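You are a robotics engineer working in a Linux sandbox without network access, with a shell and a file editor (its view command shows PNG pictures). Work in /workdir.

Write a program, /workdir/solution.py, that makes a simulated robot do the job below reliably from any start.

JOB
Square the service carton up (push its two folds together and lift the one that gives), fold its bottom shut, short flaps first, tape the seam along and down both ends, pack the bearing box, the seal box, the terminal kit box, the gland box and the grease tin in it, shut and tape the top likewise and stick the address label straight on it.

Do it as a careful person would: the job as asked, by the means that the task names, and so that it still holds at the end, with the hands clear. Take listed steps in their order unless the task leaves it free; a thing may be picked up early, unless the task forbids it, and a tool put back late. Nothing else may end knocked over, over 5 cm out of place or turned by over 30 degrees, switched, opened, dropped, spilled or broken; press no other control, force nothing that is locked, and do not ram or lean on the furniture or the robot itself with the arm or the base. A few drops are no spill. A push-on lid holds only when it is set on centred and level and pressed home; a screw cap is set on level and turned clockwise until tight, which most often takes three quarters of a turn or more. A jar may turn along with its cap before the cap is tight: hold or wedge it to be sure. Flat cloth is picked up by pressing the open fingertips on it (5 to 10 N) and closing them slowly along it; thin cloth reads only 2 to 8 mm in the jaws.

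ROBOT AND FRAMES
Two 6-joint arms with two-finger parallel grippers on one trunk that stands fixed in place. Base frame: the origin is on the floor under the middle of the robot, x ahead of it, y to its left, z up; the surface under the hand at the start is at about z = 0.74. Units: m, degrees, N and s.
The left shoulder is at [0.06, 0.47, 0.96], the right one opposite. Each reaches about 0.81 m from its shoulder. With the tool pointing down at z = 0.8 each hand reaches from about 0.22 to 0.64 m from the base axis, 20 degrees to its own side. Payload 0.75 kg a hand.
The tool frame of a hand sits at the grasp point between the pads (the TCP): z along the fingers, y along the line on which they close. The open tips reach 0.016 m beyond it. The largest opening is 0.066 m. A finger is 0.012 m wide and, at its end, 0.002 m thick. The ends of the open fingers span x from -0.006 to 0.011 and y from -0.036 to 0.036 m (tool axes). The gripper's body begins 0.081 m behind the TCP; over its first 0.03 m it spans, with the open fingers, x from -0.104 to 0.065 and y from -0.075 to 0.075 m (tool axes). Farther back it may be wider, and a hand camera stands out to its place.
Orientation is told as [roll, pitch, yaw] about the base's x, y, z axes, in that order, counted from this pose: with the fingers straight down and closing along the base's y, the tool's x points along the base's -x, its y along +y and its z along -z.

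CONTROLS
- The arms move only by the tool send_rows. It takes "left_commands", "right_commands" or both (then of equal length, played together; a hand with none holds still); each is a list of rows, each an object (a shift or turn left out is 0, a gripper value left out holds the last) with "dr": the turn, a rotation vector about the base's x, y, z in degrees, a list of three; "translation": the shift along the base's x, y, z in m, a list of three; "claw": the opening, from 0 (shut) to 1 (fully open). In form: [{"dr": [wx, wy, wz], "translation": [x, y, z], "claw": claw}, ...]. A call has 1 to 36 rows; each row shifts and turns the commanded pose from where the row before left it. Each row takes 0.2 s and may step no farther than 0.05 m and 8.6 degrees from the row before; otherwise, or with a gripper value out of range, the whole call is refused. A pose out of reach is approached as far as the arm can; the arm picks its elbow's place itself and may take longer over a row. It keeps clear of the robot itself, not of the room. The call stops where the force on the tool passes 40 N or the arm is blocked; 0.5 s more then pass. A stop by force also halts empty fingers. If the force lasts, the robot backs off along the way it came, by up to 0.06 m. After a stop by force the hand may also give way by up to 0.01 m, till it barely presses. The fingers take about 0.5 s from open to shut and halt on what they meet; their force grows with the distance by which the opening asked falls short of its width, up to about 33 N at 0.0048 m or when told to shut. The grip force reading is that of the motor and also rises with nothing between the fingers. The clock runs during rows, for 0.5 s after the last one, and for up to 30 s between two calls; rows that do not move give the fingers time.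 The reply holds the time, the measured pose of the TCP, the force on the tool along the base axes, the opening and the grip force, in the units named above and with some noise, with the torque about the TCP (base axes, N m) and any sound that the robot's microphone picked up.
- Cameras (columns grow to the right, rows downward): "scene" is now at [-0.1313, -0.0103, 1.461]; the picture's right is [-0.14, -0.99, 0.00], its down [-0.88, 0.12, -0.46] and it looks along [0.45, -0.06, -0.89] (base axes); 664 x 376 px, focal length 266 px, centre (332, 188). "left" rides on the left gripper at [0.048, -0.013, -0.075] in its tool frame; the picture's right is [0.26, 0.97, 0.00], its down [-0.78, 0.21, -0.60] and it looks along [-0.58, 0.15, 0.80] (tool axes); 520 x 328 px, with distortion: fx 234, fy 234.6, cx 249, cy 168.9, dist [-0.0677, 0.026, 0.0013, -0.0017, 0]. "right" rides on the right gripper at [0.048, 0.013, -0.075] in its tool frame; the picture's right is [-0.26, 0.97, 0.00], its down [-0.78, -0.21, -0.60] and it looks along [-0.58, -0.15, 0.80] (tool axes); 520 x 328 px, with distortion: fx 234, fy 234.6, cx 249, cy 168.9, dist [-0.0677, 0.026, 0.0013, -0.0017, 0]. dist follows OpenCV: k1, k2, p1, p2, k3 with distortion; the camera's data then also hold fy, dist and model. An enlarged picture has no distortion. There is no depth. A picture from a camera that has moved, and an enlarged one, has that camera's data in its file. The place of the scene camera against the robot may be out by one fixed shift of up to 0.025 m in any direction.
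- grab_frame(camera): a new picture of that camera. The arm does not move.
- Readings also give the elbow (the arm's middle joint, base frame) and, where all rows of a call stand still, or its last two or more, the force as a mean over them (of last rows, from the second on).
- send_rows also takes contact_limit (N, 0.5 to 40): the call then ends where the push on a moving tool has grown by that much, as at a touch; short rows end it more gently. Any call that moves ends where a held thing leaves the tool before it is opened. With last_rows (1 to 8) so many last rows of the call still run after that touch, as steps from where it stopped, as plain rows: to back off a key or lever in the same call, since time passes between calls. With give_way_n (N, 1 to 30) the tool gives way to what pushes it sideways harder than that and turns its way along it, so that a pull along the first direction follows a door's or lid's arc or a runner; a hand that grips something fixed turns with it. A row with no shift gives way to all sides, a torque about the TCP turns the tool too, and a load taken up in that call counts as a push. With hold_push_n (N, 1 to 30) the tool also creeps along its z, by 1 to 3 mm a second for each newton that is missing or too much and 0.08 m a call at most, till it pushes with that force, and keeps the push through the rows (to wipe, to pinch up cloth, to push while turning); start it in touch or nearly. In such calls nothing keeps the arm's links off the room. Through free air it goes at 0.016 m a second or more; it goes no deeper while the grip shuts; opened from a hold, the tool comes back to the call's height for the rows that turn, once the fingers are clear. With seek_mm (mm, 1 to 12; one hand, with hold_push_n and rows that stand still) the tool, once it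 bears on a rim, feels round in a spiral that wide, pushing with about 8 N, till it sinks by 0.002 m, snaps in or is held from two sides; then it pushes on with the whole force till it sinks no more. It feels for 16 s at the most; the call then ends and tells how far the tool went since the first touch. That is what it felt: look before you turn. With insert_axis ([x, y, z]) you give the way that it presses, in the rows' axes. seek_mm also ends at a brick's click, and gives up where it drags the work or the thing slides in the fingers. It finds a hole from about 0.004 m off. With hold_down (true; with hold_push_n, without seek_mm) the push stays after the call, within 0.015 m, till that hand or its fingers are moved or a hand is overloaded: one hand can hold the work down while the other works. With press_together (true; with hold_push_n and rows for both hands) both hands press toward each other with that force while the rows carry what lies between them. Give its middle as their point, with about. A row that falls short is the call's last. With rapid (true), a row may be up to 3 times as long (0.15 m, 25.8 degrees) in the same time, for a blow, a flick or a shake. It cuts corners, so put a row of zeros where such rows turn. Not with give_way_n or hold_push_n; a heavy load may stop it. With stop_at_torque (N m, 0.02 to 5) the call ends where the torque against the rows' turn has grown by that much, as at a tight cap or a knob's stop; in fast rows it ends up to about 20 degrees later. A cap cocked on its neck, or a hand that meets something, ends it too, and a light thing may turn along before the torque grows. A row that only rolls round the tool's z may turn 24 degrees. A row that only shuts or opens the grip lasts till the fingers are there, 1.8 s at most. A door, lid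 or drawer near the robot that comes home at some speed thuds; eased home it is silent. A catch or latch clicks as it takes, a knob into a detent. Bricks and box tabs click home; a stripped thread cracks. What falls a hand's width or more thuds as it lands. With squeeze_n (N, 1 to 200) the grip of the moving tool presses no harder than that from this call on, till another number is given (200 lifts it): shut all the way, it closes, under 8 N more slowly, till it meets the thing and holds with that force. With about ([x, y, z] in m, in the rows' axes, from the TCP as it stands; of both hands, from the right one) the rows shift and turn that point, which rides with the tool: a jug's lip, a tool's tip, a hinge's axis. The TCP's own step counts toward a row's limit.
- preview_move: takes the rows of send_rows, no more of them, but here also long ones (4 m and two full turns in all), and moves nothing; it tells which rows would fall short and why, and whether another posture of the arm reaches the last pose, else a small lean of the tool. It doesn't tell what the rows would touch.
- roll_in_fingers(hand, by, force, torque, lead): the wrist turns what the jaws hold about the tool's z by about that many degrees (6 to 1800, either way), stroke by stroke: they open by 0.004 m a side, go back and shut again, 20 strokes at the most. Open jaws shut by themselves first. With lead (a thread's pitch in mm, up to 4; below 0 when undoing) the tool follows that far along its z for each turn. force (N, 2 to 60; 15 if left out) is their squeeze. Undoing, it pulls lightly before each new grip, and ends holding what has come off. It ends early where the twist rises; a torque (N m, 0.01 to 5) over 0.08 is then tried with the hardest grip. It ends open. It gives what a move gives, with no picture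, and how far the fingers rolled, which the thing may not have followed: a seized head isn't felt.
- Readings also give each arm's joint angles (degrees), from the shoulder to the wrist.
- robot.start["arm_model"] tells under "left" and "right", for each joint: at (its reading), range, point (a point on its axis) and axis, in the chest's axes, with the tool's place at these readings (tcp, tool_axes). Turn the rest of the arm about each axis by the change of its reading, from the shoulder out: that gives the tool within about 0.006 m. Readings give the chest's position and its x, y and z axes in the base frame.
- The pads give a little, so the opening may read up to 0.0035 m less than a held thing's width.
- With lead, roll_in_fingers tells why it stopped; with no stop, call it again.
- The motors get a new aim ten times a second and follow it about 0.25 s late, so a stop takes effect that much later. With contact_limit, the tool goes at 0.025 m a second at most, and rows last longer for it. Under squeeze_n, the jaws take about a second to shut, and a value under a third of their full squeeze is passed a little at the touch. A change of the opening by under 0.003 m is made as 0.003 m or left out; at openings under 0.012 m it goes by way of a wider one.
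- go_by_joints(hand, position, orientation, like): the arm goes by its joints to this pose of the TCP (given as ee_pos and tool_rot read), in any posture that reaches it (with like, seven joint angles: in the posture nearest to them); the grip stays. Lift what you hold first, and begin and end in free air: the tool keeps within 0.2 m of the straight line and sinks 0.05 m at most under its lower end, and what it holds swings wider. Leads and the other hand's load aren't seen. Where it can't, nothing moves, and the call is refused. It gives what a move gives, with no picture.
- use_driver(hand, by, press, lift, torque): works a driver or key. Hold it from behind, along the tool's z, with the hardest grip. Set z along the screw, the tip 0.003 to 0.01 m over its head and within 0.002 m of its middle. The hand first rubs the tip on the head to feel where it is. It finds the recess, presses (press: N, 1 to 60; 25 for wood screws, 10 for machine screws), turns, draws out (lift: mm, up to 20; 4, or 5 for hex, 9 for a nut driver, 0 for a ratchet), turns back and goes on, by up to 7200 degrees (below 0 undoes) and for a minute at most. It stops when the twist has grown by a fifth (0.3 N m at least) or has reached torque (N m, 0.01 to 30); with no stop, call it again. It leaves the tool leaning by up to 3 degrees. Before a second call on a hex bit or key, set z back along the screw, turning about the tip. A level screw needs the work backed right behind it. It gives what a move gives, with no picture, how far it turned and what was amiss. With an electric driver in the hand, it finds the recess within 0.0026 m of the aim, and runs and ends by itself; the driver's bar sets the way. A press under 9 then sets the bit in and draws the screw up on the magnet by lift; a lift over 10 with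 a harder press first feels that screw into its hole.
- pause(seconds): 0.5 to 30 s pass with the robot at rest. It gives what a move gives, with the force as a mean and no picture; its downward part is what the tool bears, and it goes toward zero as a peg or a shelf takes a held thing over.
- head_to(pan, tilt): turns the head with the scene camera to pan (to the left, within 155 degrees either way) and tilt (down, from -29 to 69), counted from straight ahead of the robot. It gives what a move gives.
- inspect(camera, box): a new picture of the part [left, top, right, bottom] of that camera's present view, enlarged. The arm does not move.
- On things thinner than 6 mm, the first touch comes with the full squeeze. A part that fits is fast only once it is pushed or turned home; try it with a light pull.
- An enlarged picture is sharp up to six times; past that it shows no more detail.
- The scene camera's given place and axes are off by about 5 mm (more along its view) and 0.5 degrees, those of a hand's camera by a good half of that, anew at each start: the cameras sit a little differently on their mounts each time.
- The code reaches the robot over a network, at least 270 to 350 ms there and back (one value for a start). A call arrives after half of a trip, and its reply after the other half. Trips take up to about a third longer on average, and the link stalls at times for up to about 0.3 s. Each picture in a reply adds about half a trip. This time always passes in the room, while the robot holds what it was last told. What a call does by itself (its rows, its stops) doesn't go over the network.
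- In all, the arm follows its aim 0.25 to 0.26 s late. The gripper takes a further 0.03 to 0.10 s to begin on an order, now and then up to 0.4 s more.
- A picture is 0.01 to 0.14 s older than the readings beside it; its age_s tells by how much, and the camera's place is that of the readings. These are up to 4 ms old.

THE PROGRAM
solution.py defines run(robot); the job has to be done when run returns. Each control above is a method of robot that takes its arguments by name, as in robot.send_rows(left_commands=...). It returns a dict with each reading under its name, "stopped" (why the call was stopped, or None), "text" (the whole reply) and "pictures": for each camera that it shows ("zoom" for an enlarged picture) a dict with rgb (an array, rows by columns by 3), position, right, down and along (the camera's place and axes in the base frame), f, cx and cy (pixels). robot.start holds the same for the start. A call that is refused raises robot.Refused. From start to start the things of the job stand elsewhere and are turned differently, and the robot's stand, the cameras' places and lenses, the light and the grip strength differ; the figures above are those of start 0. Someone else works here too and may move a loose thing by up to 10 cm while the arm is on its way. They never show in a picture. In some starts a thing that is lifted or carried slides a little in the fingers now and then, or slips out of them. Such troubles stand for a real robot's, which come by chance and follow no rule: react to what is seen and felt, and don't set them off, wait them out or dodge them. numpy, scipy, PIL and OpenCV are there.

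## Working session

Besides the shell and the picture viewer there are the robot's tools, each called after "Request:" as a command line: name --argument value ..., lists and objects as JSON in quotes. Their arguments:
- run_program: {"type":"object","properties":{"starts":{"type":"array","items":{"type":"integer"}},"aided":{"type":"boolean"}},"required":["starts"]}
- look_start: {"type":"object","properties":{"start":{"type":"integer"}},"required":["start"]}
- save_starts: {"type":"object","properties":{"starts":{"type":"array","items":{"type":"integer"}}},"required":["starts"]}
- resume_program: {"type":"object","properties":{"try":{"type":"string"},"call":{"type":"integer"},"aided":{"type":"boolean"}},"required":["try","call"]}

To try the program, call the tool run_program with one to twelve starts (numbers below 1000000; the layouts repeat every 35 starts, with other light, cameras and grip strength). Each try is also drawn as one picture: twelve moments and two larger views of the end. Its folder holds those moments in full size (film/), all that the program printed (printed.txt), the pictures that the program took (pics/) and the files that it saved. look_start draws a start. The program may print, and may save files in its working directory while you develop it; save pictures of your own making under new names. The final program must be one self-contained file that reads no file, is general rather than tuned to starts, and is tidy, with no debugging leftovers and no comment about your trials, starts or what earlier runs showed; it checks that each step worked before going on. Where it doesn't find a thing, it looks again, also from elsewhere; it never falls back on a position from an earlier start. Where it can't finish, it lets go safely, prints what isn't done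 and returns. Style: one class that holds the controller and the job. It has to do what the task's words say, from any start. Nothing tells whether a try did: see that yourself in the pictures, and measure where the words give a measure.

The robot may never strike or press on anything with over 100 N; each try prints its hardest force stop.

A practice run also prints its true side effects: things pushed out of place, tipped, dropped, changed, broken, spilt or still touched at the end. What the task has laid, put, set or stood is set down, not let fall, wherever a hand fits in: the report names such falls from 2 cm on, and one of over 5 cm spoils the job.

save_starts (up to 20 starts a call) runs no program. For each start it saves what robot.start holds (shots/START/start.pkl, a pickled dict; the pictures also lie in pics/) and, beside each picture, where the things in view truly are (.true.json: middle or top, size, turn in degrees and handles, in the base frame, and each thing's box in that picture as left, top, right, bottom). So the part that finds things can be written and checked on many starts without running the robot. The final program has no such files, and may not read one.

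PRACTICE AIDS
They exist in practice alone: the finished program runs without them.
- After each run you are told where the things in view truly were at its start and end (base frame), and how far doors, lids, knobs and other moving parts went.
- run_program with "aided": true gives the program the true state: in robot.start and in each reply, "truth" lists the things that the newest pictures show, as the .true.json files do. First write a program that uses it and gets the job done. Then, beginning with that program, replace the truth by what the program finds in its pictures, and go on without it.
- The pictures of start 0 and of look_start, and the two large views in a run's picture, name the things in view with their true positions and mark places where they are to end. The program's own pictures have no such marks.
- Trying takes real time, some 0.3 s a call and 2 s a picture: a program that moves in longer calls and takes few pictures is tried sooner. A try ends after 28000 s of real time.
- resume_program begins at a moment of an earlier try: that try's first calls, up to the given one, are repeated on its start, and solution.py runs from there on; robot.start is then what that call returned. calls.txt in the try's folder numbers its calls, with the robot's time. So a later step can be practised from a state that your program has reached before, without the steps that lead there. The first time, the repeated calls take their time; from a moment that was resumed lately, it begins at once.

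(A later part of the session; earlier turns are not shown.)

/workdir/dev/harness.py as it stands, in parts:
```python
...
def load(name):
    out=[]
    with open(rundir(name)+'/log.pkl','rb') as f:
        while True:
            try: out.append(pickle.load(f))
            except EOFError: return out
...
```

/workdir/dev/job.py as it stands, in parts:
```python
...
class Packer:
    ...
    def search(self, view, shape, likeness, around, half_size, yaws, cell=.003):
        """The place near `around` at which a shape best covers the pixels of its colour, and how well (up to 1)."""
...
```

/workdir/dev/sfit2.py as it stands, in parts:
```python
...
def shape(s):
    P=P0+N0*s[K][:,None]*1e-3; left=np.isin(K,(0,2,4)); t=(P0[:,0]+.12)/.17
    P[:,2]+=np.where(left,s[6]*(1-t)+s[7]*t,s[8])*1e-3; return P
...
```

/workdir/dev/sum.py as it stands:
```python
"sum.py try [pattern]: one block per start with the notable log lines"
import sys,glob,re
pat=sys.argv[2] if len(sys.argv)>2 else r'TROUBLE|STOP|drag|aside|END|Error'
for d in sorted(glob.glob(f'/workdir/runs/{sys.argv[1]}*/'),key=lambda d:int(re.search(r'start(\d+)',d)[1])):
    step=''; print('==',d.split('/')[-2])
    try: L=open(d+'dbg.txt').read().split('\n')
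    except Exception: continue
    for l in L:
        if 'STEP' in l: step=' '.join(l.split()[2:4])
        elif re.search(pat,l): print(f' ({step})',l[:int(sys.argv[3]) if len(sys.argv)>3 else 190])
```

Request:
run_program --starts '[3,22,15,16,17,18]' --aided true

```text
start 3: the program ran to its end; ended at 1974 s after 1048 calls; force stops 0; side effects: none; picture: runs/112_start3/film.png
truly, at the start (base frame, m): service carton middle [0.383, -0.044, 0.742], turned -78.0 degrees; bearing box middle [0.301, 0.198, 0.757], turned -79.0 degrees; service carton inside top [0.34, -0.054, 0.828], turned -78.0 degrees; seal box middle [0.471, 0.362, 0.752], turned 91.0 degrees; terminal kit box middle [0.399, 0.159, 0.758], turned 70.0 degrees; gland box middle [0.325, 0.336, 0.756], turned -97.0 degrees; grease tin middle [0.258, -0.345, 0.758], turned -90.0 degrees; address label middle [0.568, 0.11, 0.815], turned -59.0 degrees; service carton front bottom flap middle [0.292, -0.064, 0.742], turned to 0.0 degrees (shut 90.0, open 0.0); service carton left bottom flap middle [0.288, -0.029, 0.749], turned to 0.0 degrees (shut 90.0, open 0.0); service carton left wall middle [0.376, -0.01, 0.749], turned to 2.0 degrees (shut 90.0, open 0.0); service carton back bottom flap middle [0.328, -0.23, 0.752], turned to 0.0 degrees (shut 90.0, open 0.0); service carton back wall middle [0.42, -0.21, 0.752], turned to 178.0 degrees (shut 90.0, open 0.0); service carton front top flap middle [0.475, -0.024, 0.742], turned to 0.0 degrees (shut 90.0, open 0.0); service carton left top flap middle [0.463, 0.009, 0.749], turned to 0.0 degrees (shut 90.0, open 0.0); service carton back top flap middle [0.511, -0.19, 0.752], turned to 0.0 degrees (shut 90.0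, open 0.0)
truly, at the end (base frame, m): service carton middle [0.305, -0.13, 0.792], turned 154.0 degrees; address label middle [0.346, -0.093, 0.845], turned -116.0 degrees; service carton front top flap middle [0.324, -0.091, 0.843], turned to 90.1 degrees (shut 90.0, open 0.0); service carton left top flap middle [0.415, -0.086, 0.839], turned to 89.9 degrees (shut 90.0, open 0.0); service carton right top flap middle [0.273, -0.019, 0.839], turned to 89.9 degrees (shut 90.0, open 0.0); service carton back top flap middle [0.365, -0.014, 0.843], turned to 90.1 degrees (shut 90.0, open 0.0); service carton left wall middle [0.454, -0.106, 0.792], turned to 91.0 degrees (shut 90.0, open 0.0); service carton back wall middle [0.384, 0.025, 0.792], turned to 89.0 degrees (shut 90.0, open 0.0); service carton right wall middle [0.235, 0.001, 0.792], turned to 91.0 degrees (shut 90.0, open 0.0); red tape gun middle [0.473, -0.424, 0.769], turned 1.0 degrees; parcel tape roll middle [0.44, 0.465, 0.764], turned -90.0 degrees
truly, parts that move: service carton front bottom flap turns from 90 (shut) to 0 (open) degrees: 0 at the start, -1.4 to 90.3 on the way, 90 at the end; service carton left bottom flap turns from 90 (shut) to 0 (open) degrees: 0 at the start, -40.1 to 151.5 on the way, 89.7 at the end; service carton left wall turns from 90 (shut) to 0 (open) degrees: 2 at the start, 2 to 135 on the way, 91 at the end; service carton back bottom flap turns from 90 (shut) to 0 (open) degrees: 0 at the start, 0 to 90.3 on the way, 90 at the end; service carton back wall turns from 90 (shut) to 0 (open) degrees: 178 at the start, 45 to 178 on the way, 89 at the end; service carton front top flap turns from 90 (shut) to 0 (open) degrees: 0 at the start, -73.1 to 90.3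 on the way, 90.1 at the end; service carton left top flap turns from 90 (shut) to 0 (open) degrees: 0 at the start, -0.1 to 131.7 on the way, 89.9 at the end; service carton back top flap turns from 90 (shut) to 0 (open) degrees: 0 at the start, -26.4 to 90.3 on the way, 90.1 at the end
END 32

start 22: the program ran to its end; ended at 2027 s after 1040 calls; force stops 0; side effects: none; picture: runs/112_start22/film.png
truly, at the start (base frame, m): service carton middle [0.468, 0.151, 0.742], turned -101.0 degrees; bearing box middle [0.329, 0.31, 0.757], turned -56.0 degrees; service carton inside top [0.424, 0.16, 0.828], turned -101.0 degrees; seal box middle [0.328, 0.411, 0.752], turned 161.0 degrees; terminal kit box middle [0.432, 0.358, 0.758], turned -9.0 degrees; gland box middle [0.436, 0.493, 0.756], turned -68.0 degrees; grease tin middle [0.307, -0.217, 0.758], turned -65.0 degrees; address label middle [0.612, 0.404, 0.815], turned -78.0 degrees; service carton back bottom flap middle [0.344, 0.002, 0.752], turned to 0.0 degrees (shut 90.0, open 0.0); service carton front bottom flap middle [0.376, 0.169, 0.742], turned to 0.0 degrees (shut 90.0, open 0.0); service carton back wall middle [0.436, -0.016, 0.752], turned to 178.0 degrees (shut 90.0, open 0.0); service carton left bottom flap middle [0.386, 0.203, 0.749], turned to 0.0 degrees (shut 90.0, open 0.0); service carton left wall middle [0.475, 0.186, 0.749], turned to 2.0 degrees (shut 90.0, open 0.0); service carton back top flap middle [0.528, -0.033, 0.752], turned to 0.0 degrees (shut 90.0, open 0.0); parcel tape roll middle [0.49, 0.615, 0.764], turned -90.0 degrees; service carton front top flap middle [0.56, 0.134, 0.742], turned to 0.0 degrees (shut 90.0, open 0.0)
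truly, at the end (base frame, m): service carton middle [0.317, -0.116, 0.792], turned 153.0 degrees; address label middle [0.34, -0.078, 0.845], turned -118.0 degrees; service carton front top flap middle [0.336, -0.078, 0.843], turned to 90.3 degrees (shut 90.0, open 0.0); service carton left top flap middle [0.43, -0.075, 0.839], turned to 90.0 degrees (shut 90.0, open 0.0); service carton right top flap middle [0.289, -0.006, 0.839], turned to 90.0 degrees (shut 90.0, open 0.0); service carton back top flap middle [0.382, -0.003, 0.843], turned to 89.9 degrees (shut 90.0, open 0.0); service carton left wall middle [0.467, -0.096, 0.792], turned to 92.0 degrees (shut 90.0, open 0.0); service carton back wall middle [0.402, 0.035, 0.792], turned to 88.0 degrees (shut 90.0, open 0.0); service carton right wall middle [0.251, 0.016, 0.792], turned to 92.0 degrees (shut 90.0, open 0.0); red tape gun middle [0.516, -0.283, 0.769], turned 39.0 degrees
truly, parts that move: service carton back bottom flap turns from 90 (shut) to 0 (open) degrees: 0 at the start, 0 to 90.3 on the way, 90 at the end; service carton front bottom flap turns from 90 (shut) to 0 (open) degrees: 0 at the start, -0.3 to 90.3 on the way, 90 at the end; service carton back wall turns from 90 (shut) to 0 (open) degrees: 178 at the start, 45 to 178 on the way, 88 at the end; service carton left bottom flap turns from 90 (shut) to 0 (open) degrees: 0 at the start, -41 to 151.4 on the way, 89.7 at the end; service carton left wall turns from 90 (shut) to 0 (open) degrees: 2 at the start, 2 to 135 on the way, 92 at the end; service carton back top flap turns from 90 (shut) to 0 (open) degrees: 0 at the start, -28.9 to 90.3 on the way, 89.9 at the end; service carton front top flap turns from 90 (shut) to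 0 (open) degrees: 0 at the start, -73.1 to 90.3 on the way, 90.3 at the end; service carton left top flap turns from 90 (shut) to 0 (open) degrees: 0 at the start, -0.3 to 131.6 on the way, 90 at the end
END 32

start 15: the program ran to its end; ended at 2088 s after 1043 calls; force stops 0; side effects: none; picture: runs/112_start15/film.png
truly, at the start (base frame, m): service carton middle [0.42, 0.103, 0.742], turned -98.0 degrees; bearing box middle [0.459, 0.275, 0.757], turned 86.0 degrees; service carton inside top [0.376, 0.109, 0.828], turned -98.0 degrees; seal box middle [0.325, 0.342, 0.752], turned 49.0 degrees; terminal kit box middle [0.502, 0.423, 0.758], turned -72.0 degrees; gland box middle [0.408, 0.382, 0.756], turned 1.0 degrees; grease tin middle [0.406, -0.241, 0.758], turned -88.0 degrees; address label middle [0.568, 0.288, 0.815], turned -114.0 degrees; service carton back bottom flap middle [0.304, -0.052, 0.752], turned to 0.0 degrees (shut 90.0, open 0.0); service carton back wall middle [0.396, -0.065, 0.752], turned to 178.0 degrees (shut 90.0, open 0.0); service carton front bottom flap middle [0.327, 0.116, 0.742], turned to 0.0 degrees (shut 90.0, open 0.0); service carton left bottom flap middle [0.336, 0.15, 0.749], turned to 0.0 degrees (shut 90.0, open 0.0); service carton back top flap middle [0.489, -0.078, 0.752], turned to 0.0 degrees (shut 90.0, open 0.0); service carton left wall middle [0.425, 0.138, 0.749], turned to 2.0 degrees (shut 90.0, open 0.0); parcel tape roll middle [0.49, 0.565, 0.764], turned -90.0 degrees; label feeder middle [0.592, 0.277, 0.777], turned -114.0 degrees
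truly, at the end (base frame, m): service carton middle [0.31, -0.13, 0.792], turned 152.0 degrees; address label middle [0.331, -0.094, 0.845], turned -118.0 degrees; service carton front top flap middle [0.331, -0.092, 0.843], turned to 90.2 degrees (shut 90.0, open 0.0); service carton left top flap middle [0.42, -0.091, 0.839], turned to 90.0 degrees (shut 90.0, open 0.0); service carton right top flap middle [0.282, -0.016, 0.839], turned to 90.0 degrees (shut 90.0, open 0.0); service carton back top flap middle [0.371, -0.015, 0.843], turned to 89.8 degrees (shut 90.0, open 0.0); service carton left wall middle [0.458, -0.111, 0.792], turned to 89.6 degrees (shut 90.0, open 0.0); red tape gun middle [0.469, -0.365, 0.769], turned 37.0 degrees; service carton back wall middle [0.391, 0.023, 0.792], turned to 90.4 degrees (shut 90.0, open 0.0); service carton right wall middle [0.243, 0.004, 0.792], turned to 89.6 degrees (shut 90.0, open 0.0)
truly, parts that move: service carton back bottom flap turns from 90 (shut) to 0 (open) degrees: 0 at the start, 0 to 90.4 on the way, 89.8 at the end; service carton back wall turns from 90 (shut) to 0 (open) degrees: 178 at the start, 45 to 178 on the way, 90.4 at the end; service carton front bottom flap turns from 90 (shut) to 0 (open) degrees: 0 at the start, 0 to 90.4 on the way, 90 at the end; service carton left bottom flap turns from 90 (shut) to 0 (open) degrees: 0 at the start, -40.6 to 151.9 on the way, 89.7 at the end; service carton back top flap turns from 90 (shut) to 0 (open) degrees: 0 at the start, -26.5 to 90.3 on the way, 89.8 at the end; service carton left wall turns from 90 (shut) to 0 (open) degrees: 2 at the start, 2 to 135 on the way, 89.6 at the end; service carton front top flap turns from 90 (shut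) to 0 (open) degrees: 0 at the start, -73.2 to 90.3 on the way, 90.2 at the end; service carton left top flap turns from 90 (shut) to 0 (open) degrees: 0 at the start, -0.3 to 131.7 on the way, 90 at the end
END 32

start 16: the program ran to its end; ended at 495 s after 208 calls; force stops 0; side effects: none; picture: runs/112_start16/film.png
truly, at the start (base frame, m): service carton middle [0.49, -0.065, 0.742], turned -90.0 degrees; bearing box middle [0.336, 0.121, 0.757], turned -9.0 degrees; service carton inside top [0.445, -0.065, 0.828], turned -90.0 degrees; seal box middle [0.593, 0.292, 0.752], turned -4.0 degrees; terminal kit box middle [0.491, 0.163, 0.758], turned -69.0 degrees; gland box middle [0.385, 0.31, 0.756], turned 14.0 degrees; grease tin middle [0.37, -0.42, 0.758], turned -90.0 degrees; address label middle [0.64, 0.18, 0.815], turned -90.0 degrees; service carton front bottom flap middle [0.396, -0.065, 0.742], turned to 0.0 degrees (shut 90.0, open 0.0); service carton left bottom flap middle [0.4, -0.03, 0.749], turned to 0.0 degrees (shut 90.0, open 0.0); service carton back bottom flap middle [0.396, -0.235, 0.752], turned to 0.0 degrees (shut 90.0, open 0.0); service carton left wall middle [0.49, -0.03, 0.749], turned to 2.0 degrees (shut 90.0, open 0.0); service carton back wall middle [0.49, -0.235, 0.752], turned to 178.0 degrees (shut 90.0, open 0.0); service carton left top flap middle [0.58, -0.03, 0.749], turned to 0.0 degrees (shut 90.0, open 0.0); service carton front top flap middle [0.584, -0.065, 0.742], turned to 0.0 degrees (shut 90.0, open 0.0); service carton back top flap middle [0.584, -0.235, 0.752], turned to 0.0 degrees (shut 90.0, open 0.0)
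truly, at the end (base frame, m): service carton middle [0.451, -0.098, 0.742], turned -90.0 degrees; bearing box middle [0.474, 0.258, 0.757], turned 63.0 degrees; seal box middle [0.593, 0.292, 0.752], turned -4.0 degrees; terminal kit box middle [0.559, 0.144, 0.758], turned -70.0 degrees; gland box middle [0.385, 0.31, 0.756], turned 14.0 degrees; grease tin middle [0.37, -0.42, 0.758], turned -90.0 degrees; address label middle [0.64, 0.18, 0.815], turned -90.0 degrees; service carton back bottom flap middle [0.357, -0.09, 0.915], turned to 0.0 degrees (shut 90.0, open 0.0); service carton right bottom flap middle [0.36, -0.215, 0.828], turned to 0.1 degrees (shut 90.0, open 0.0); service carton back wall middle [0.451, -0.09, 0.915], turned to 87.5 degrees (shut 90.0, open 0.0); service carton right wall middle [0.45, -0.216, 0.829], turned to 92.5 degrees (shut 90.0, open 0.0); service carton back top flap middle [0.545, -0.091, 0.915], turned to 0.0 degrees (shut 90.0, open 0.0); service carton left bottom flap middle [0.362, 0.028, 0.829], turned to 0.0 degrees (shut 90.0, open 0.0); service carton right top flap middle [0.54, -0.216, 0.828], turned to -0.0 degrees (shut 90.0, open 0.0); service carton left wall middle [0.452, 0.028, 0.829], turned to 92.5 degrees (shut 90.0, open 0.0); service carton front bottom flap middle [0.357, -0.097, 0.742], turned to 0.2 degrees (shut 90.0, open 0.0)
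truly, parts that move: service carton front bottom flap turns from 90 (shut) to 0 (open) degrees: 0 at the start, 0 to 0.2 on the way, 0.2 at the end; service carton left bottom flap turns from 90 (shut) to 0 (open) degrees: 0 at the start, 0 to 0 on the way, 0 at the end; service carton back bottom flap turns from 90 (shut) to 0 (open) degrees: 0 at the start, 0 to 0 on the way, 0 at the end; service carton left wall turns from 90 (shut) to 0 (open) degrees: 2 at the start, 2 to 135 on the way, 92.5 at the end; service carton back wall turns from 90 (shut) to 0 (open) degrees: 178 at the start, 45 to 178 on the way, 87.5 at the end; service carton left top flap turns from 90 (shut) to 0 (open) degrees: 0 at the start, 0 to 0 on the way, 0 at the end; service carton front top flap turns from 90 (shut) to 0 (open) degrees: 0 at the start, 0 to 0 on the way, 0 at the end; service carton back top flap turns from 90 (shut) to 0 (open) degrees: 0 at the start, 0 to 0 on the way, 0 at the end
TROUBLE 3 make_room the terminal kit box cannot be seen
TROUBLE 3 make_room the terminal kit box cannot be seen

start 17: the program ran to its end; ended at 408 s after 162 calls; force stops 0; side effects: none; picture: runs/112_start17/film.png
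truly, at the start (base frame, m): bearing box middle [0.266, 0.288, 0.757], turned -36.0 degrees; service carton inside top [0.289, 0.046, 0.828], turned -93.0 degrees; seal box middle [0.312, 0.442, 0.752], turned -83.0 degrees; terminal kit box middle [0.434, 0.249, 0.758], turned 91.0 degrees; gland box middle [0.402, 0.345, 0.756], turned 12.0 degrees; grease tin middle [0.242, -0.312, 0.758], turned -92.0 degrees; address label middle [0.551, 0.295, 0.815], turned -62.0 degrees; service carton back wall middle [0.325, -0.126, 0.752], turned to 178.0 degrees (shut 90.0, open 0.0); service carton left wall middle [0.335, 0.078, 0.749], turned to 2.0 degrees (shut 90.0, open 0.0); service carton front top flap middle [0.427, 0.039, 0.742], turned to 0.0 degrees (shut 90.0, open 0.0); service carton back top flap middle [0.419, -0.131, 0.752], turned to 0.0 degrees (shut 90.0, open 0.0); service carton left top flap middle [0.425, 0.074, 0.749], turned to 0.0 degrees (shut 90.0, open 0.0); service carton front bottom flap middle [0.24, 0.048, 0.742], turned to 0.0 degrees (shut 90.0, open 0.0); service carton back bottom flap middle [0.231, -0.122, 0.752], turned to 0.0 degrees (shut 90.0, open 0.0); service carton left bottom flap middle [0.245, 0.083, 0.749], turned to 0.0 degrees (shut 90.0, open 0.0); label feeder middle [0.574, 0.307, 0.777], turned -62.0 degrees
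truly, at the end (base frame, m): service carton middle [0.324, -0.04, 0.742], turned -92.0 degrees; bearing box middle [0.266, 0.288, 0.757], turned -36.0 degrees; seal box middle [0.312, 0.442, 0.752], turned -83.0 degrees; terminal kit box middle [0.434, 0.249, 0.758], turned 91.0 degrees; gland box middle [0.402, 0.345, 0.756], turned 12.0 degrees; grease tin middle [0.242, -0.312, 0.758], turned -92.0 degrees; address label middle [0.551, 0.295, 0.815], turned -62.0 degrees; service carton right wall middle [0.32, -0.158, 0.829], turned to 92.5 degrees (shut 90.0, open 0.0); service carton right bottom flap middle [0.23, -0.156, 0.828], turned to -0.0 degrees (shut 90.0, open 0.0); service carton back wall middle [0.324, -0.033, 0.915], turned to 87.5 degrees (shut 90.0, open 0.0); service carton back bottom flap middle [0.23, -0.03, 0.915], turned to 0.1 degrees (shut 90.0, open 0.0); service carton right top flap middle [0.41, -0.161, 0.828], turned to -0.0 degrees (shut 90.0, open 0.0); service carton back top flap middle [0.418, -0.036, 0.915], turned to 0.1 degrees (shut 90.0, open 0.0); service carton left wall middle [0.328, 0.085, 0.829], turned to 92.5 degrees (shut 90.0, open 0.0); service carton left bottom flap middle [0.238, 0.088, 0.829], turned to 0.0 degrees (shut 90.0, open 0.0); service carton left top flap middle [0.418, 0.082, 0.829], turned to 0.0 degrees (shut 90.0, open 0.0)
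truly, parts that move: service carton back wall turns from 90 (shut) to 0 (open) degrees: 178 at the start, 45 to 178 on the way, 87.5 at the end; service carton left wall turns from 90 (shut) to 0 (open) degrees: 2 at the start, 2 to 135 on the way, 92.5 at the end; service carton front top flap turns from 90 (shut) to 0 (open) degrees: 0 at the start, 0 to 0 on the way, 0 at the end; service carton back top flap turns from 90 (shut) to 0 (open) degrees: 0 at the start, 0 to 0.1 on the way, 0.1 at the end; service carton left top flap turns from 90 (shut) to 0 (open) degrees: 0 at the start, 0 to 0 on the way, 0 at the end; service carton front bottom flap turns from 90 (shut) to 0 (open) degrees: 0 at the start, 0 to 0 on the way, 0 at the end; service carton back bottom flap turns from 90 (shut) to 0 (open) degrees: 0 at the start, 0 to 0.1 on the way, 0.1 at the end; service carton left bottom flap turns from 90 (shut) to 0 (open) degrees: 0 at the start, 0 to 0 on the way, 0 at the end
TROUBLE 3 make_room the bearing box cannot be seen
TROUBLE 3 make_room the bearing box cannot be seen

start 18: the program ran to its end; ended at 1995 s after 1027 calls; force stops 0; side effects: none; picture: runs/112_start18/film.png
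truly, at the start (base frame, m): service carton middle [0.387, 0.022, 0.742], turned -74.0 degrees; bearing box middle [0.271, 0.204, 0.757], turned 79.0 degrees; service carton inside top [0.344, 0.01, 0.828], turned -74.0 degrees; seal box middle [0.317, 0.397, 0.752], turned -13.0 degrees; terminal kit box middle [0.436, 0.248, 0.758], turned 21.0 degrees; gland box middle [0.425, 0.375, 0.756], turned 25.0 degrees; grease tin middle [0.258, -0.236, 0.758], turned -109.0 degrees; address label middle [0.546, 0.278, 0.815], turned -81.0 degrees; service carton left bottom flap middle [0.29, 0.031, 0.749], turned to 0.0 degrees (shut 90.0, open 0.0); service carton front bottom flap middle [0.296, -0.004, 0.742], turned to 0.0 degrees (shut 90.0, open 0.0); service carton left wall middle [0.377, 0.056, 0.749], turned to 2.0 degrees (shut 90.0, open 0.0); service carton back bottom flap middle [0.343, -0.167, 0.752], turned to 0.0 degrees (shut 90.0, open 0.0); service carton back wall middle [0.433, -0.141, 0.752], turned to 178.0 degrees (shut 90.0, open 0.0); service carton left top flap middle [0.463, 0.08, 0.749], turned to 0.0 degrees (shut 90.0, open 0.0); service carton front top flap middle [0.477, 0.048, 0.742], turned to 0.0 degrees (shut 90.0, open 0.0); parcel tape roll middle [0.44, 0.515, 0.764], turned -90.0 degrees
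truly, at the end (base frame, m): service carton middle [0.316, -0.128, 0.792], turned 154.0 degrees; address label middle [0.34, -0.093, 0.845], turned -116.0 degrees; service carton front top flap middle [0.335, -0.09, 0.843], turned to 90.3 degrees (shut 90.0, open 0.0); service carton left top flap middle [0.428, -0.085, 0.839], turned to 90.0 degrees (shut 90.0, open 0.0); service carton right top flap middle [0.285, -0.019, 0.839], turned to 90.0 degrees (shut 90.0, open 0.0); service carton back top flap middle [0.378, -0.014, 0.843], turned to 89.8 degrees (shut 90.0, open 0.0); red tape gun middle [0.448, -0.353, 0.769], turned 34.0 degrees; service carton left wall middle [0.466, -0.105, 0.792], turned to 92.1 degrees (shut 90.0, open 0.0); service carton back wall middle [0.397, 0.025, 0.792], turned to 87.9 degrees (shut 90.0, open 0.0); service carton right wall middle [0.247, 0.002, 0.792], turned to 92.1 degrees (shut 90.0, open 0.0); label feeder middle [0.572, 0.282, 0.777], turned -81.0 degrees
truly, parts that move: service carton left bottom flap turns from 90 (shut) to 0 (open) degrees: 0 at the start, -39.6 to 151.9 on the way, 89.7 at the end; service carton front bottom flap turns from 90 (shut) to 0 (open) degrees: 0 at the start, -0.2 to 90.4 on the way, 90 at the end; service carton left wall turns from 90 (shut) to 0 (open) degrees: 2 at the start, 2 to 135 on the way, 92.1 at the end; service carton back bottom flap turns from 90 (shut) to 0 (open) degrees: 0 at the start, 0 to 90.3 on the way, 90 at the end; service carton back wall turns from 90 (shut) to 0 (open) degrees: 178 at the start, 45 to 178 on the way, 87.9 at the end; service carton left top flap turns from 90 (shut) to 0 (open) degrees: 0 at the start, -0.2 to 131.7 on the way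, 90 at the end; service carton front top flap turns from 90 (shut) to 0 (open) degrees: 0 at the start, -73.3 to 90.3 on the way, 90.3 at the end; service carton back top flap turns from 90 (shut) to 0 (open) degrees: 0 at the start, -26.9 to 90.3 on the way, 89.8 at the end
END 32
```

```bash
cd /workdir; python3 dev/sum.py 112; for s in 16 17; do awk '/STEP 3/{p=1} p' runs/112_start$s/dbg.txt | cut -c1-150 | head -24; done
```

```text
== 112_start3
 (1 make_room) [52] drag [382m -46m -77.8] [328m -21m -90]
 (31 stick_label) [1048] END t 1970.9
== 112_start15
 (1 make_room) [53] drag [423m 100m -97.9] [393m 100m -97.9]
 (17 pack_seals) [522] aside seal box [322m 339m 48.4] [409m 260m -121] [270 0 0 0 0] [90 0 0 0 0]
 (31 stick_label) [1043] END t 2084.3
== 112_start16
 (1 make_room) [52] drag [496m -63m -89.6] [466m -38m -90]
 (1 make_room) [71] aside bearing box [340m 124m 352] [481m 260m -116.5] [270 20 0 0 0] [90 20 0 0 0]
 (3 make_room) [183] TROUBLE the terminal kit box cannot be seen [991 739]
 (3 make_room) [207] TROUBLE the terminal kit box cannot be seen [991 739]
== 112_start17
 (3 make_room) [137] TROUBLE the bearing box cannot be seen [991 739]
 (3 make_room) [161] TROUBLE the bearing box cannot be seen [991 739]
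== 112_start18
 (1 make_room) [53] drag [382m 19m -74.2] [382m 44m -90]
 (31 stick_label) [1027] END t 1991.5
== 112_start22
 (31 stick_label) [1040] END t 2023.7
[172] STEP 3 make_room t 382.3
[174]   seen bearing box 855m [478m 265m 63.4] [474m 258m 757m 63 0]
[174]   seen seal box 842m [597m 300m 356.2] [593m 292m 752m -4 0]
[174]   seen terminal kit box 737m [564m 152m 291.2] [559m 144m 758m -70 0]
[174]   seen gland box 882m [388m 318m 14.7] [385m 310m 756m 14 0]
[174]   seen address label 935m [646m 188m 270.3] [640m 180m 815m -90 0]
[176]   seen terminal kit box 576m [404m 264m 197.8] [559m 144m 758m -70 0]
[178]   seen terminal kit box 742m [566m 147m 291.7] [559m 144m 758m -70 0]
[180]   seen terminal kit box 777m [567m 148m 290.6] [559m 144m 758m -70 0]
[182]   seen terminal kit box 523m [594m 322m 337.8] [559m 144m 758m -70 0]
[183] TROUBLE the terminal kit box cannot be seen [991 739]
[184] STEP 3 make_room t 431.4
[196] carton [458m -93m -89.8] [350m 525m 887m] | [451m -98m 742m -90 0] rw=92
[198]   seen seal box 842m [596m 300m 356.2] [593m 292m 752m -4 0]
[198]   seen terminal kit box 733m [564m 152m 291.2] [559m 144m 758m -70 0]
[198]   seen gland box 879m [388m 318m 14.6] [385m 310m 756m 14 0]
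[198]   seen address label 936m [645m 188m 270.3] [640m 180m 815m -90 0]
[200]   seen terminal kit box 586m [404m 265m 197.6] [559m 144m 758m -70 0]
[202]   seen terminal kit box 730m [566m 147m 290.6] [559m 144m 758m -70 0]
[204]   seen terminal kit box 773m [567m 148m 291.3] [559m 144m 758m -70 0]
[206]   seen terminal kit box 524m [595m 322m 337.1] [559m 144m 758m -70 0]
[207] TROUBLE the terminal kit box cannot be seen [991 739]
[126] STEP 3 make_room t 268.7
[128]   seen bearing box 776m [248m 318m 323.2] [266m 288m 757m -36 0]
[128]   seen seal box 771m [301m 485m 275.8] [312m 442m 752m -83 0]
[128]   seen terminal kit box 757m [429m 272m 89.7] [434m 249m 758m 91 0]
[128]   seen gland box 787m [397m 377m 11.3] [402m 345m 756m 12 0]
[128]   seen address label 675m [555m 318m 296.6] [551m 295m 815m -62 0]
[137] TROUBLE the bearing box cannot be seen [991 739]
[138] STEP 3 make_room t 327.8
[150] carton [326m -35m -91.3] [286m 479m 560m] | [324m -40m 742m -92 0] rw=92
[152]   seen bearing box 753m [247m 322m 323.2] [266m 288m 757m -36 0]
[152]   seen seal box 752m [301m 491m 276] [312m 442m 752m -83 0]
[152]   seen terminal kit box 728m [430m 276m 89.9] [434m 249m 758m 91 0]
[152]   seen gland box 777m [397m 382m 11] [402m 345m 756m 12 0]
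[152]   seen address label 637m [556m 326m 297.8] [551m 295m 815m -62 0]
[160]   seen gland box 800m [399m 348m 14.4] [402m 345m 756m 12 0]
[161] TROUBLE the bearing box cannot be seen [991 739]
```

```bash
cd /workdir && grep -E "calibrated|carton|seen|flat" runs/112_start17/dbg.txt | cut -c1-420 | head -14; ls runs/112_start17/fit*; python3 - <<'EOF'
import pickle,numpy as np,glob,sys
sys.path.insert(0,'/workdir/dev'); exec(open('/workdir/dev/job.py').read())
import __main__
np.set_printoptions(precision=3,suppress=True,linewidth=200)
for r in sorted(glob.glob('runs/112_*')):
    ck=pickle.load(open(r+'/check.pkl','rb')); print(r)
    for k in (1,2,3,5,7,14,16,21,30):
        if k in ck: e=pickle.loads(ck[k])[1]['error']['scene']; print('  ',k,(e[0]*1e3).round(),e[1].round(2),end='')
    print()
EOF
```

```text
[4] flat [372m 48m -93] 746m
[46] calibrated [336m 47m -92.3] 206m [510m 850m 860m 860m 840m 780m 910m 810m 680m 740m 890m 780m 840m 800m 850m 760m 790m 780m 800m] left:[493m 521m -461m -3.7 891m 1233m -6m 2m 4m -256m -63m -20m -1m -3m -1m 117m -121m -0m] right:[841m -248m 34m -1.4 -510m 704m 3m 1m -5m -259m 130m 11m 5m 4m 0m -522m -130m 0m] scene:[-39m -0m 5m 851m 79m -1.3]
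[48]   seen bearing box 800m [259m 304m 323] [266m 288m 757m -36 0]
[48]   seen seal box 794m [313m 470m 275.9] [312m 442m 752m -83 0]
[48]   seen terminal kit box 776m [440m 258m 89.6] [434m 249m 758m 91 0]
[48]   seen gland box 803m [408m 362m 11.3] [402m 345m 756m 12 0]
[48]   seen address label 695m [565m 304m 297] [551m 295m 815m -62 0]
[52]   seen grease tin 953m [214m -336m 265.8] [242m -312m 758m -92 0]
[57] carton [335m 46m -92.1] 721m | [333m 43m 742m -93 0] rw=2
[126] carton [326m -35m -91.3 1.9] [290m 369m 560m] | [324m -40m 742m -92 0] rw=92
[128]   seen bearing box 776m [248m 318m 323.2] [266m 288m 757m -36 0]
[128]   seen seal box 771m [301m 485m 275.8] [312m 442m 752m -83 0]
[128]   seen terminal kit box 757m [429m 272m 89.7] [434m 249m 758m 91 0]
[128]   seen gland box 787m [397m 377m 11.3] [402m 345m 756m 12 0]
runs/112_start17/fit_0054_tape.png
runs/112_start17/fit_0057_carton.png
runs/112_start17/fit_0126_carton.png
runs/112_start17/fit_0150_carton.png
runs/112_start15
   1 [  6.  -7. -17.] [-0.26 -0.34  0.18]   2 [  7.  -8. -18.] [-0.22 -0.34  0.18]   3 [ 0. -5. -8.] [-0.09 -0.26  0.24]   5 [  3. -11. -13.] [ 0.08 -0.32  0.23]   7 [  2. -10. -10.] [-0.09 -0.26  0.27]   14 [-0.  0. -6.] [-0.13 -0.2   0.24]   16 [ 1. -9. -9.] [-0.12 -0.2   0.14]   21 [  2. -11. -11.] [-0.09 -0.13  0.1 ]   30 [  2. -12.  -9.] [ 0.19 -0.24  0.24]
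runs/112_start16
   1 [  6.   2. -14.] [-0.22 -0.33  0.16]   2 [  7.   3. -14.] [-0.23 -0.27  0.19]   3 [ 2.  5. -6.] [-0.3 -0.2  0.2]
runs/112_start17
   1 [-39.  -0.   5.] [ 0.85  0.08 -1.31]   2 [-39.  -0.   5.] [ 0.85  0.08 -1.31]   3 [-51.   8.  10.] [ 0.96  0.22 -1.07]
runs/112_start18
   1 [  4.   5. -20.] [-0.01  0.26 -0.26]   2 [  5.   5. -20.] [ 0.01  0.3  -0.26]   3 [ -0.   3. -12.] [-0.07  0.33 -0.27]   5 [  1.   2. -16.] [ 0.07  0.4  -0.12]   7 [ -1.   2. -13.] [0.05 0.31 0.04]   14 [ -5.   9. -11.] [ 0.22  0.3  -0.08]   16 [ -4.   1. -14.] [ 0.18  0.27 -0.12]   21 [ -1.  -3. -17.] [ 0.31  0.25 -0.01]   30 [ -1.  -3. -13.] [ 0.58  0.32 -0.07]
runs/112_start22
   1 [ -3.  -5. -15.] [ 0.17 -0.17  0.2 ]   2 [ -3.  -5. -15.] [ 0.17 -0.17  0.2 ]   3 [-9. -0. -6.] [ 0.2  -0.16  0.28]   5 [ -8.  -6. -10.] [ 0.23 -0.15  0.47]   7 [-11.  -4.  -5.] [ 0.13 -0.14  0.36]   14 [-13.   2.  -6.] [ 0.27 -0.18  0.44]   16 [-13.  -7.  -6.] [ 0.19 -0.24  0.49]   21 [-11. -11. -10.] [ 0.32 -0.19  0.54]   30 [-11. -12.  -7.] [ 0.7  -0.18  0.42]
runs/112_start3
   1 [-10. -15. -33.] [ 0.29 -0.64  0.19]   2 [ -8. -14. -34.] [ 0.27 -0.65  0.11]   3 [-11. -19. -26.] [ 0.06 -0.64  0.04]   5 [ -7. -15. -29.] [ 0.19 -0.47  0.28]   7 [ -9.  -9. -24.] [-0.06 -0.34  0.2 ]   14 [-12.  -3. -23.] [ 0.18 -0.41 -0.05]   16 [-10. -12. -27.] [ 0.12 -0.42 -0.03]   21 [ -2. -16. -29.] [ 0.51 -0.03 -0.06]   30 [ -4. -16. -23.] [ 0.58  0.   -0.  ]
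```

```bash
cd /workdir && cat dev/show.py | head -30; python3 dev/show.py 112_start17 3 5 2 -q; cp dev/v.png /tmp/a.png; python3 - <<'EOF'
import cv2,numpy as np
a=cv2.imread('/tmp/a.png'); b=cv2.imread('/workdir/runs/112_start17/fit_0126_carton.png'); b=cv2.resize(b,(a.shape[1],int(b.shape[0]*a.shape[1]/b.shape[1])))
cv2.imwrite('/workdir/dev/v.png',np.vstack([a,b]))
EOF
```

```text
"show.py try from to [out]: the logged calls, and a montage of their pictures"
import sys; sys.path.insert(0,'/workdir/dev')
import harness,numpy as np,cv2
L=harness.load(sys.argv[1]); ims=[]; r=lambda v,n=3:np.round(v,n).tolist(); quiet='-q' in sys.argv; cols=int(sys.argv[4]) if len(sys.argv)>4 and sys.argv[4].isdigit() else 3
for i in range(int(sys.argv[2]),min(int(sys.argv[3])+1,len(L))):
    name,kw,rep=L[i]
    if isinstance(rep,str): print(i,name,rep); continue
    for c,p in harness.unpack(rep)['pictures'].items():
        if name in('inspect','grab_frame'): im=cv2.resize(p['rgb'][:,:,::-1],(520,300)); cv2.putText(im,f'{i}',(4,16),0,.55,(0,0,255),2); ims.append(im)
    if name=='send_rows' and not quiet: print(i,*[f"{h[0]} {len(kw[h+'_commands'])} p{r(rep[h+'_ee_pos'])} F{r(rep[h+'_ft_force'],0)} q{r(rep[h+'_joint angles'],0)}" for h in('left','right') if h+'_commands' in kw],rep['stopped'] and rep['stopped'][:40])
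if ims:
    ims=ims[-12:]
    while len(ims)%cols: ims.append(ims[0]*0)
    cv2.imwrite('/workdir/dev/v.png',np.vstack([np.hstack(ims[i:i+cols]) for i in range(0,len(ims),cols)]))
```

View /workdir/dev/v.png

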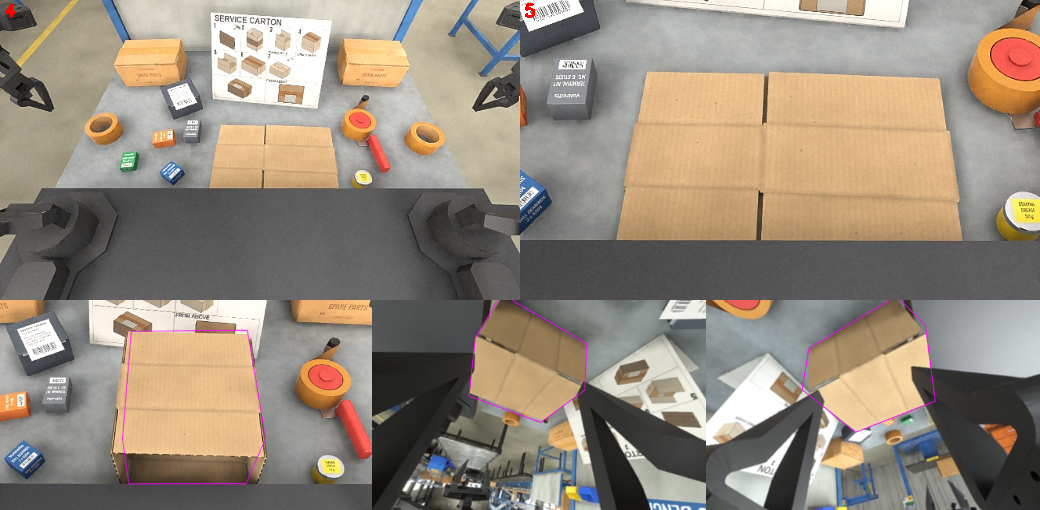

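```bash
cd /workdir && python3 dev/show.py 112_start16 174 180 2 -q; grep -h "seen terminal" runs/11[02]_*/dbg.txt runs/108_*/dbg.txt | awk '{print $6}' | sort | uniq -c | awk '{printf "%s:%s ",$2,$1}'
```

```text
485m:1 523m:1 524m:1 530m:1 533m:3 535m:1 537m:1 576m:1 586m:1 625m:1 626m:1 628m:1 635m:1 728m:1 730m:1 733m:1 737m:1 742m:1 757m:1 772m:1 773m:1 776m:1 777m:1 779m:1 785m:2 789m:1 809m:1 820m:1 837m:2 838m:1 839m:2 841m:2 842m:1 843m:1 844m:1 857m:1 858m:1 868m:1 870m:1 872m:1 874m:1 875m:1 877m:1 878m:1 879m:1 884m:1 885m:1 886m:1 890m:1 
```

View /workdir/dev/v.png

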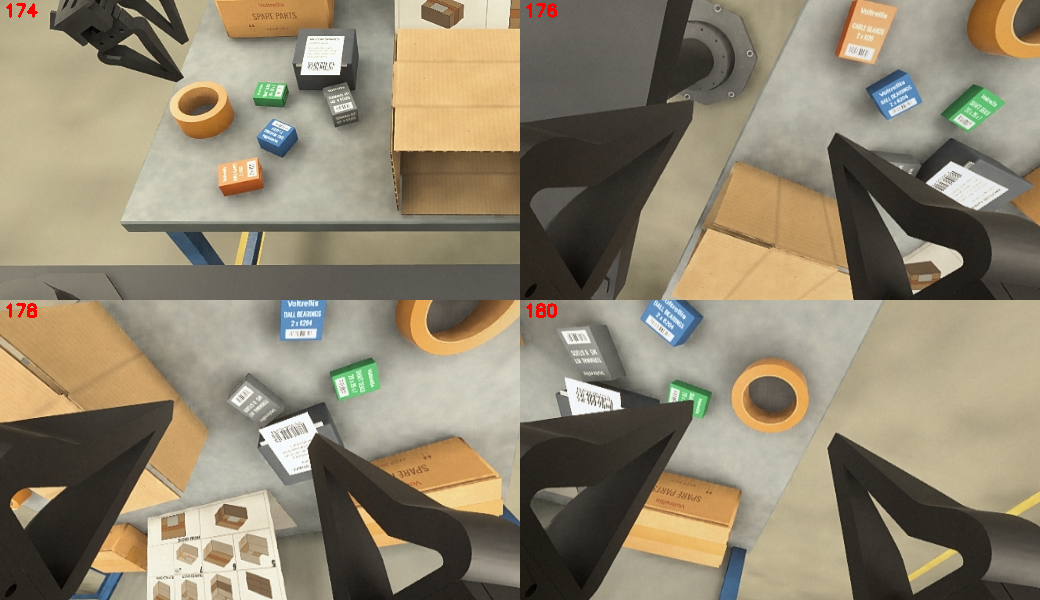

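```bash
cd /workdir && python3 - <<'EOF'
import sys,glob,re; sys.path.insert(0,'/workdir/dev'); import harness,numpy as np
L=harness.load('112_start16'); last=None
for i,(n,kw,r) in enumerate(L):
    if isinstance(r,dict):
        for t in r.get('truth') or []:
            if 'terminal' in t['name'] and t['centre']!=last: last=t['centre']; print(i,r.get('t'),last,r.get('left_ee_pos'))
rows={}
for f in glob.glob('runs/1[01]*/dbg.txt'):
    for l in open(f):
        m=re.search(r'seen (\D+) (\d+)m \[(\S+) (\S+) \S+\] \[(\S+) (\S+) ',l)
        if m:
            v=[float(x.rstrip('m')) for x in m.groups()[2:]]; d=np.hypot(v[0]-v[2],v[1]-v[3])
            rows.setdefault((m[1],d>50),[]).append(int(m[2]))
for k,v in sorted(rows.items()): print(k,len(v),sorted(v)[-8:] if k[1] else sorted(v)[:12])
EOF
grep -E "STEP|gripped|set " runs/112_start16/dbg.txt | cut -c1-100 | head
```

```text
0 0.0 [0.491, 0.163, 0.758] [0.3658, 0.2017, 1.0324]
107 278.4 [0.559, 0.144, 0.758] [0.4623, 0.0934, 0.8309]
('address label', np.False_) 99 [627, 637, 675, 695, 713, 734, 752, 755, 757, 757, 759, 760]
('bearing box', np.False_) 50 [753, 776, 800, 847, 847, 850, 850, 850, 850, 851, 851, 851]
('gland box', np.False_) 99 [777, 787, 800, 803, 824, 825, 826, 826, 826, 826, 827, 828]
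('gland box', np.True_) 32 [546, 550, 556, 563, 564, 574, 574, 608]
('grease tin', np.False_) 60 [821, 832, 885, 898, 925, 926, 926, 926, 926, 927, 928, 928]
('seal box', np.False_) 78 [771, 794, 842, 842, 878, 878, 878, 879, 879, 879, 879, 879]
('seal box', np.True_) 1 [752]
('terminal kit box', np.False_) 87 [728, 730, 733, 737, 742, 757, 772, 773, 776, 777, 779, 785]
('terminal kit box', np.True_) 15 [535, 537, 576, 586, 625, 626, 628, 635]
[0] STEP 0 calibrate t 0
[46] STEP 1 make_room t 129.6
[82] gripped 51m | lag -0 2 -0; 1 2 -4; | [458m -43m 742m -92 0]
[96] set | lag 1 -0 1; 1 2 -4; | [458m -43m 742m -92 0]
[103] STEP 2 square_up t 266.5
[172] STEP 3 make_room t 382.3
[184] STEP 3 make_room t 431.4
```

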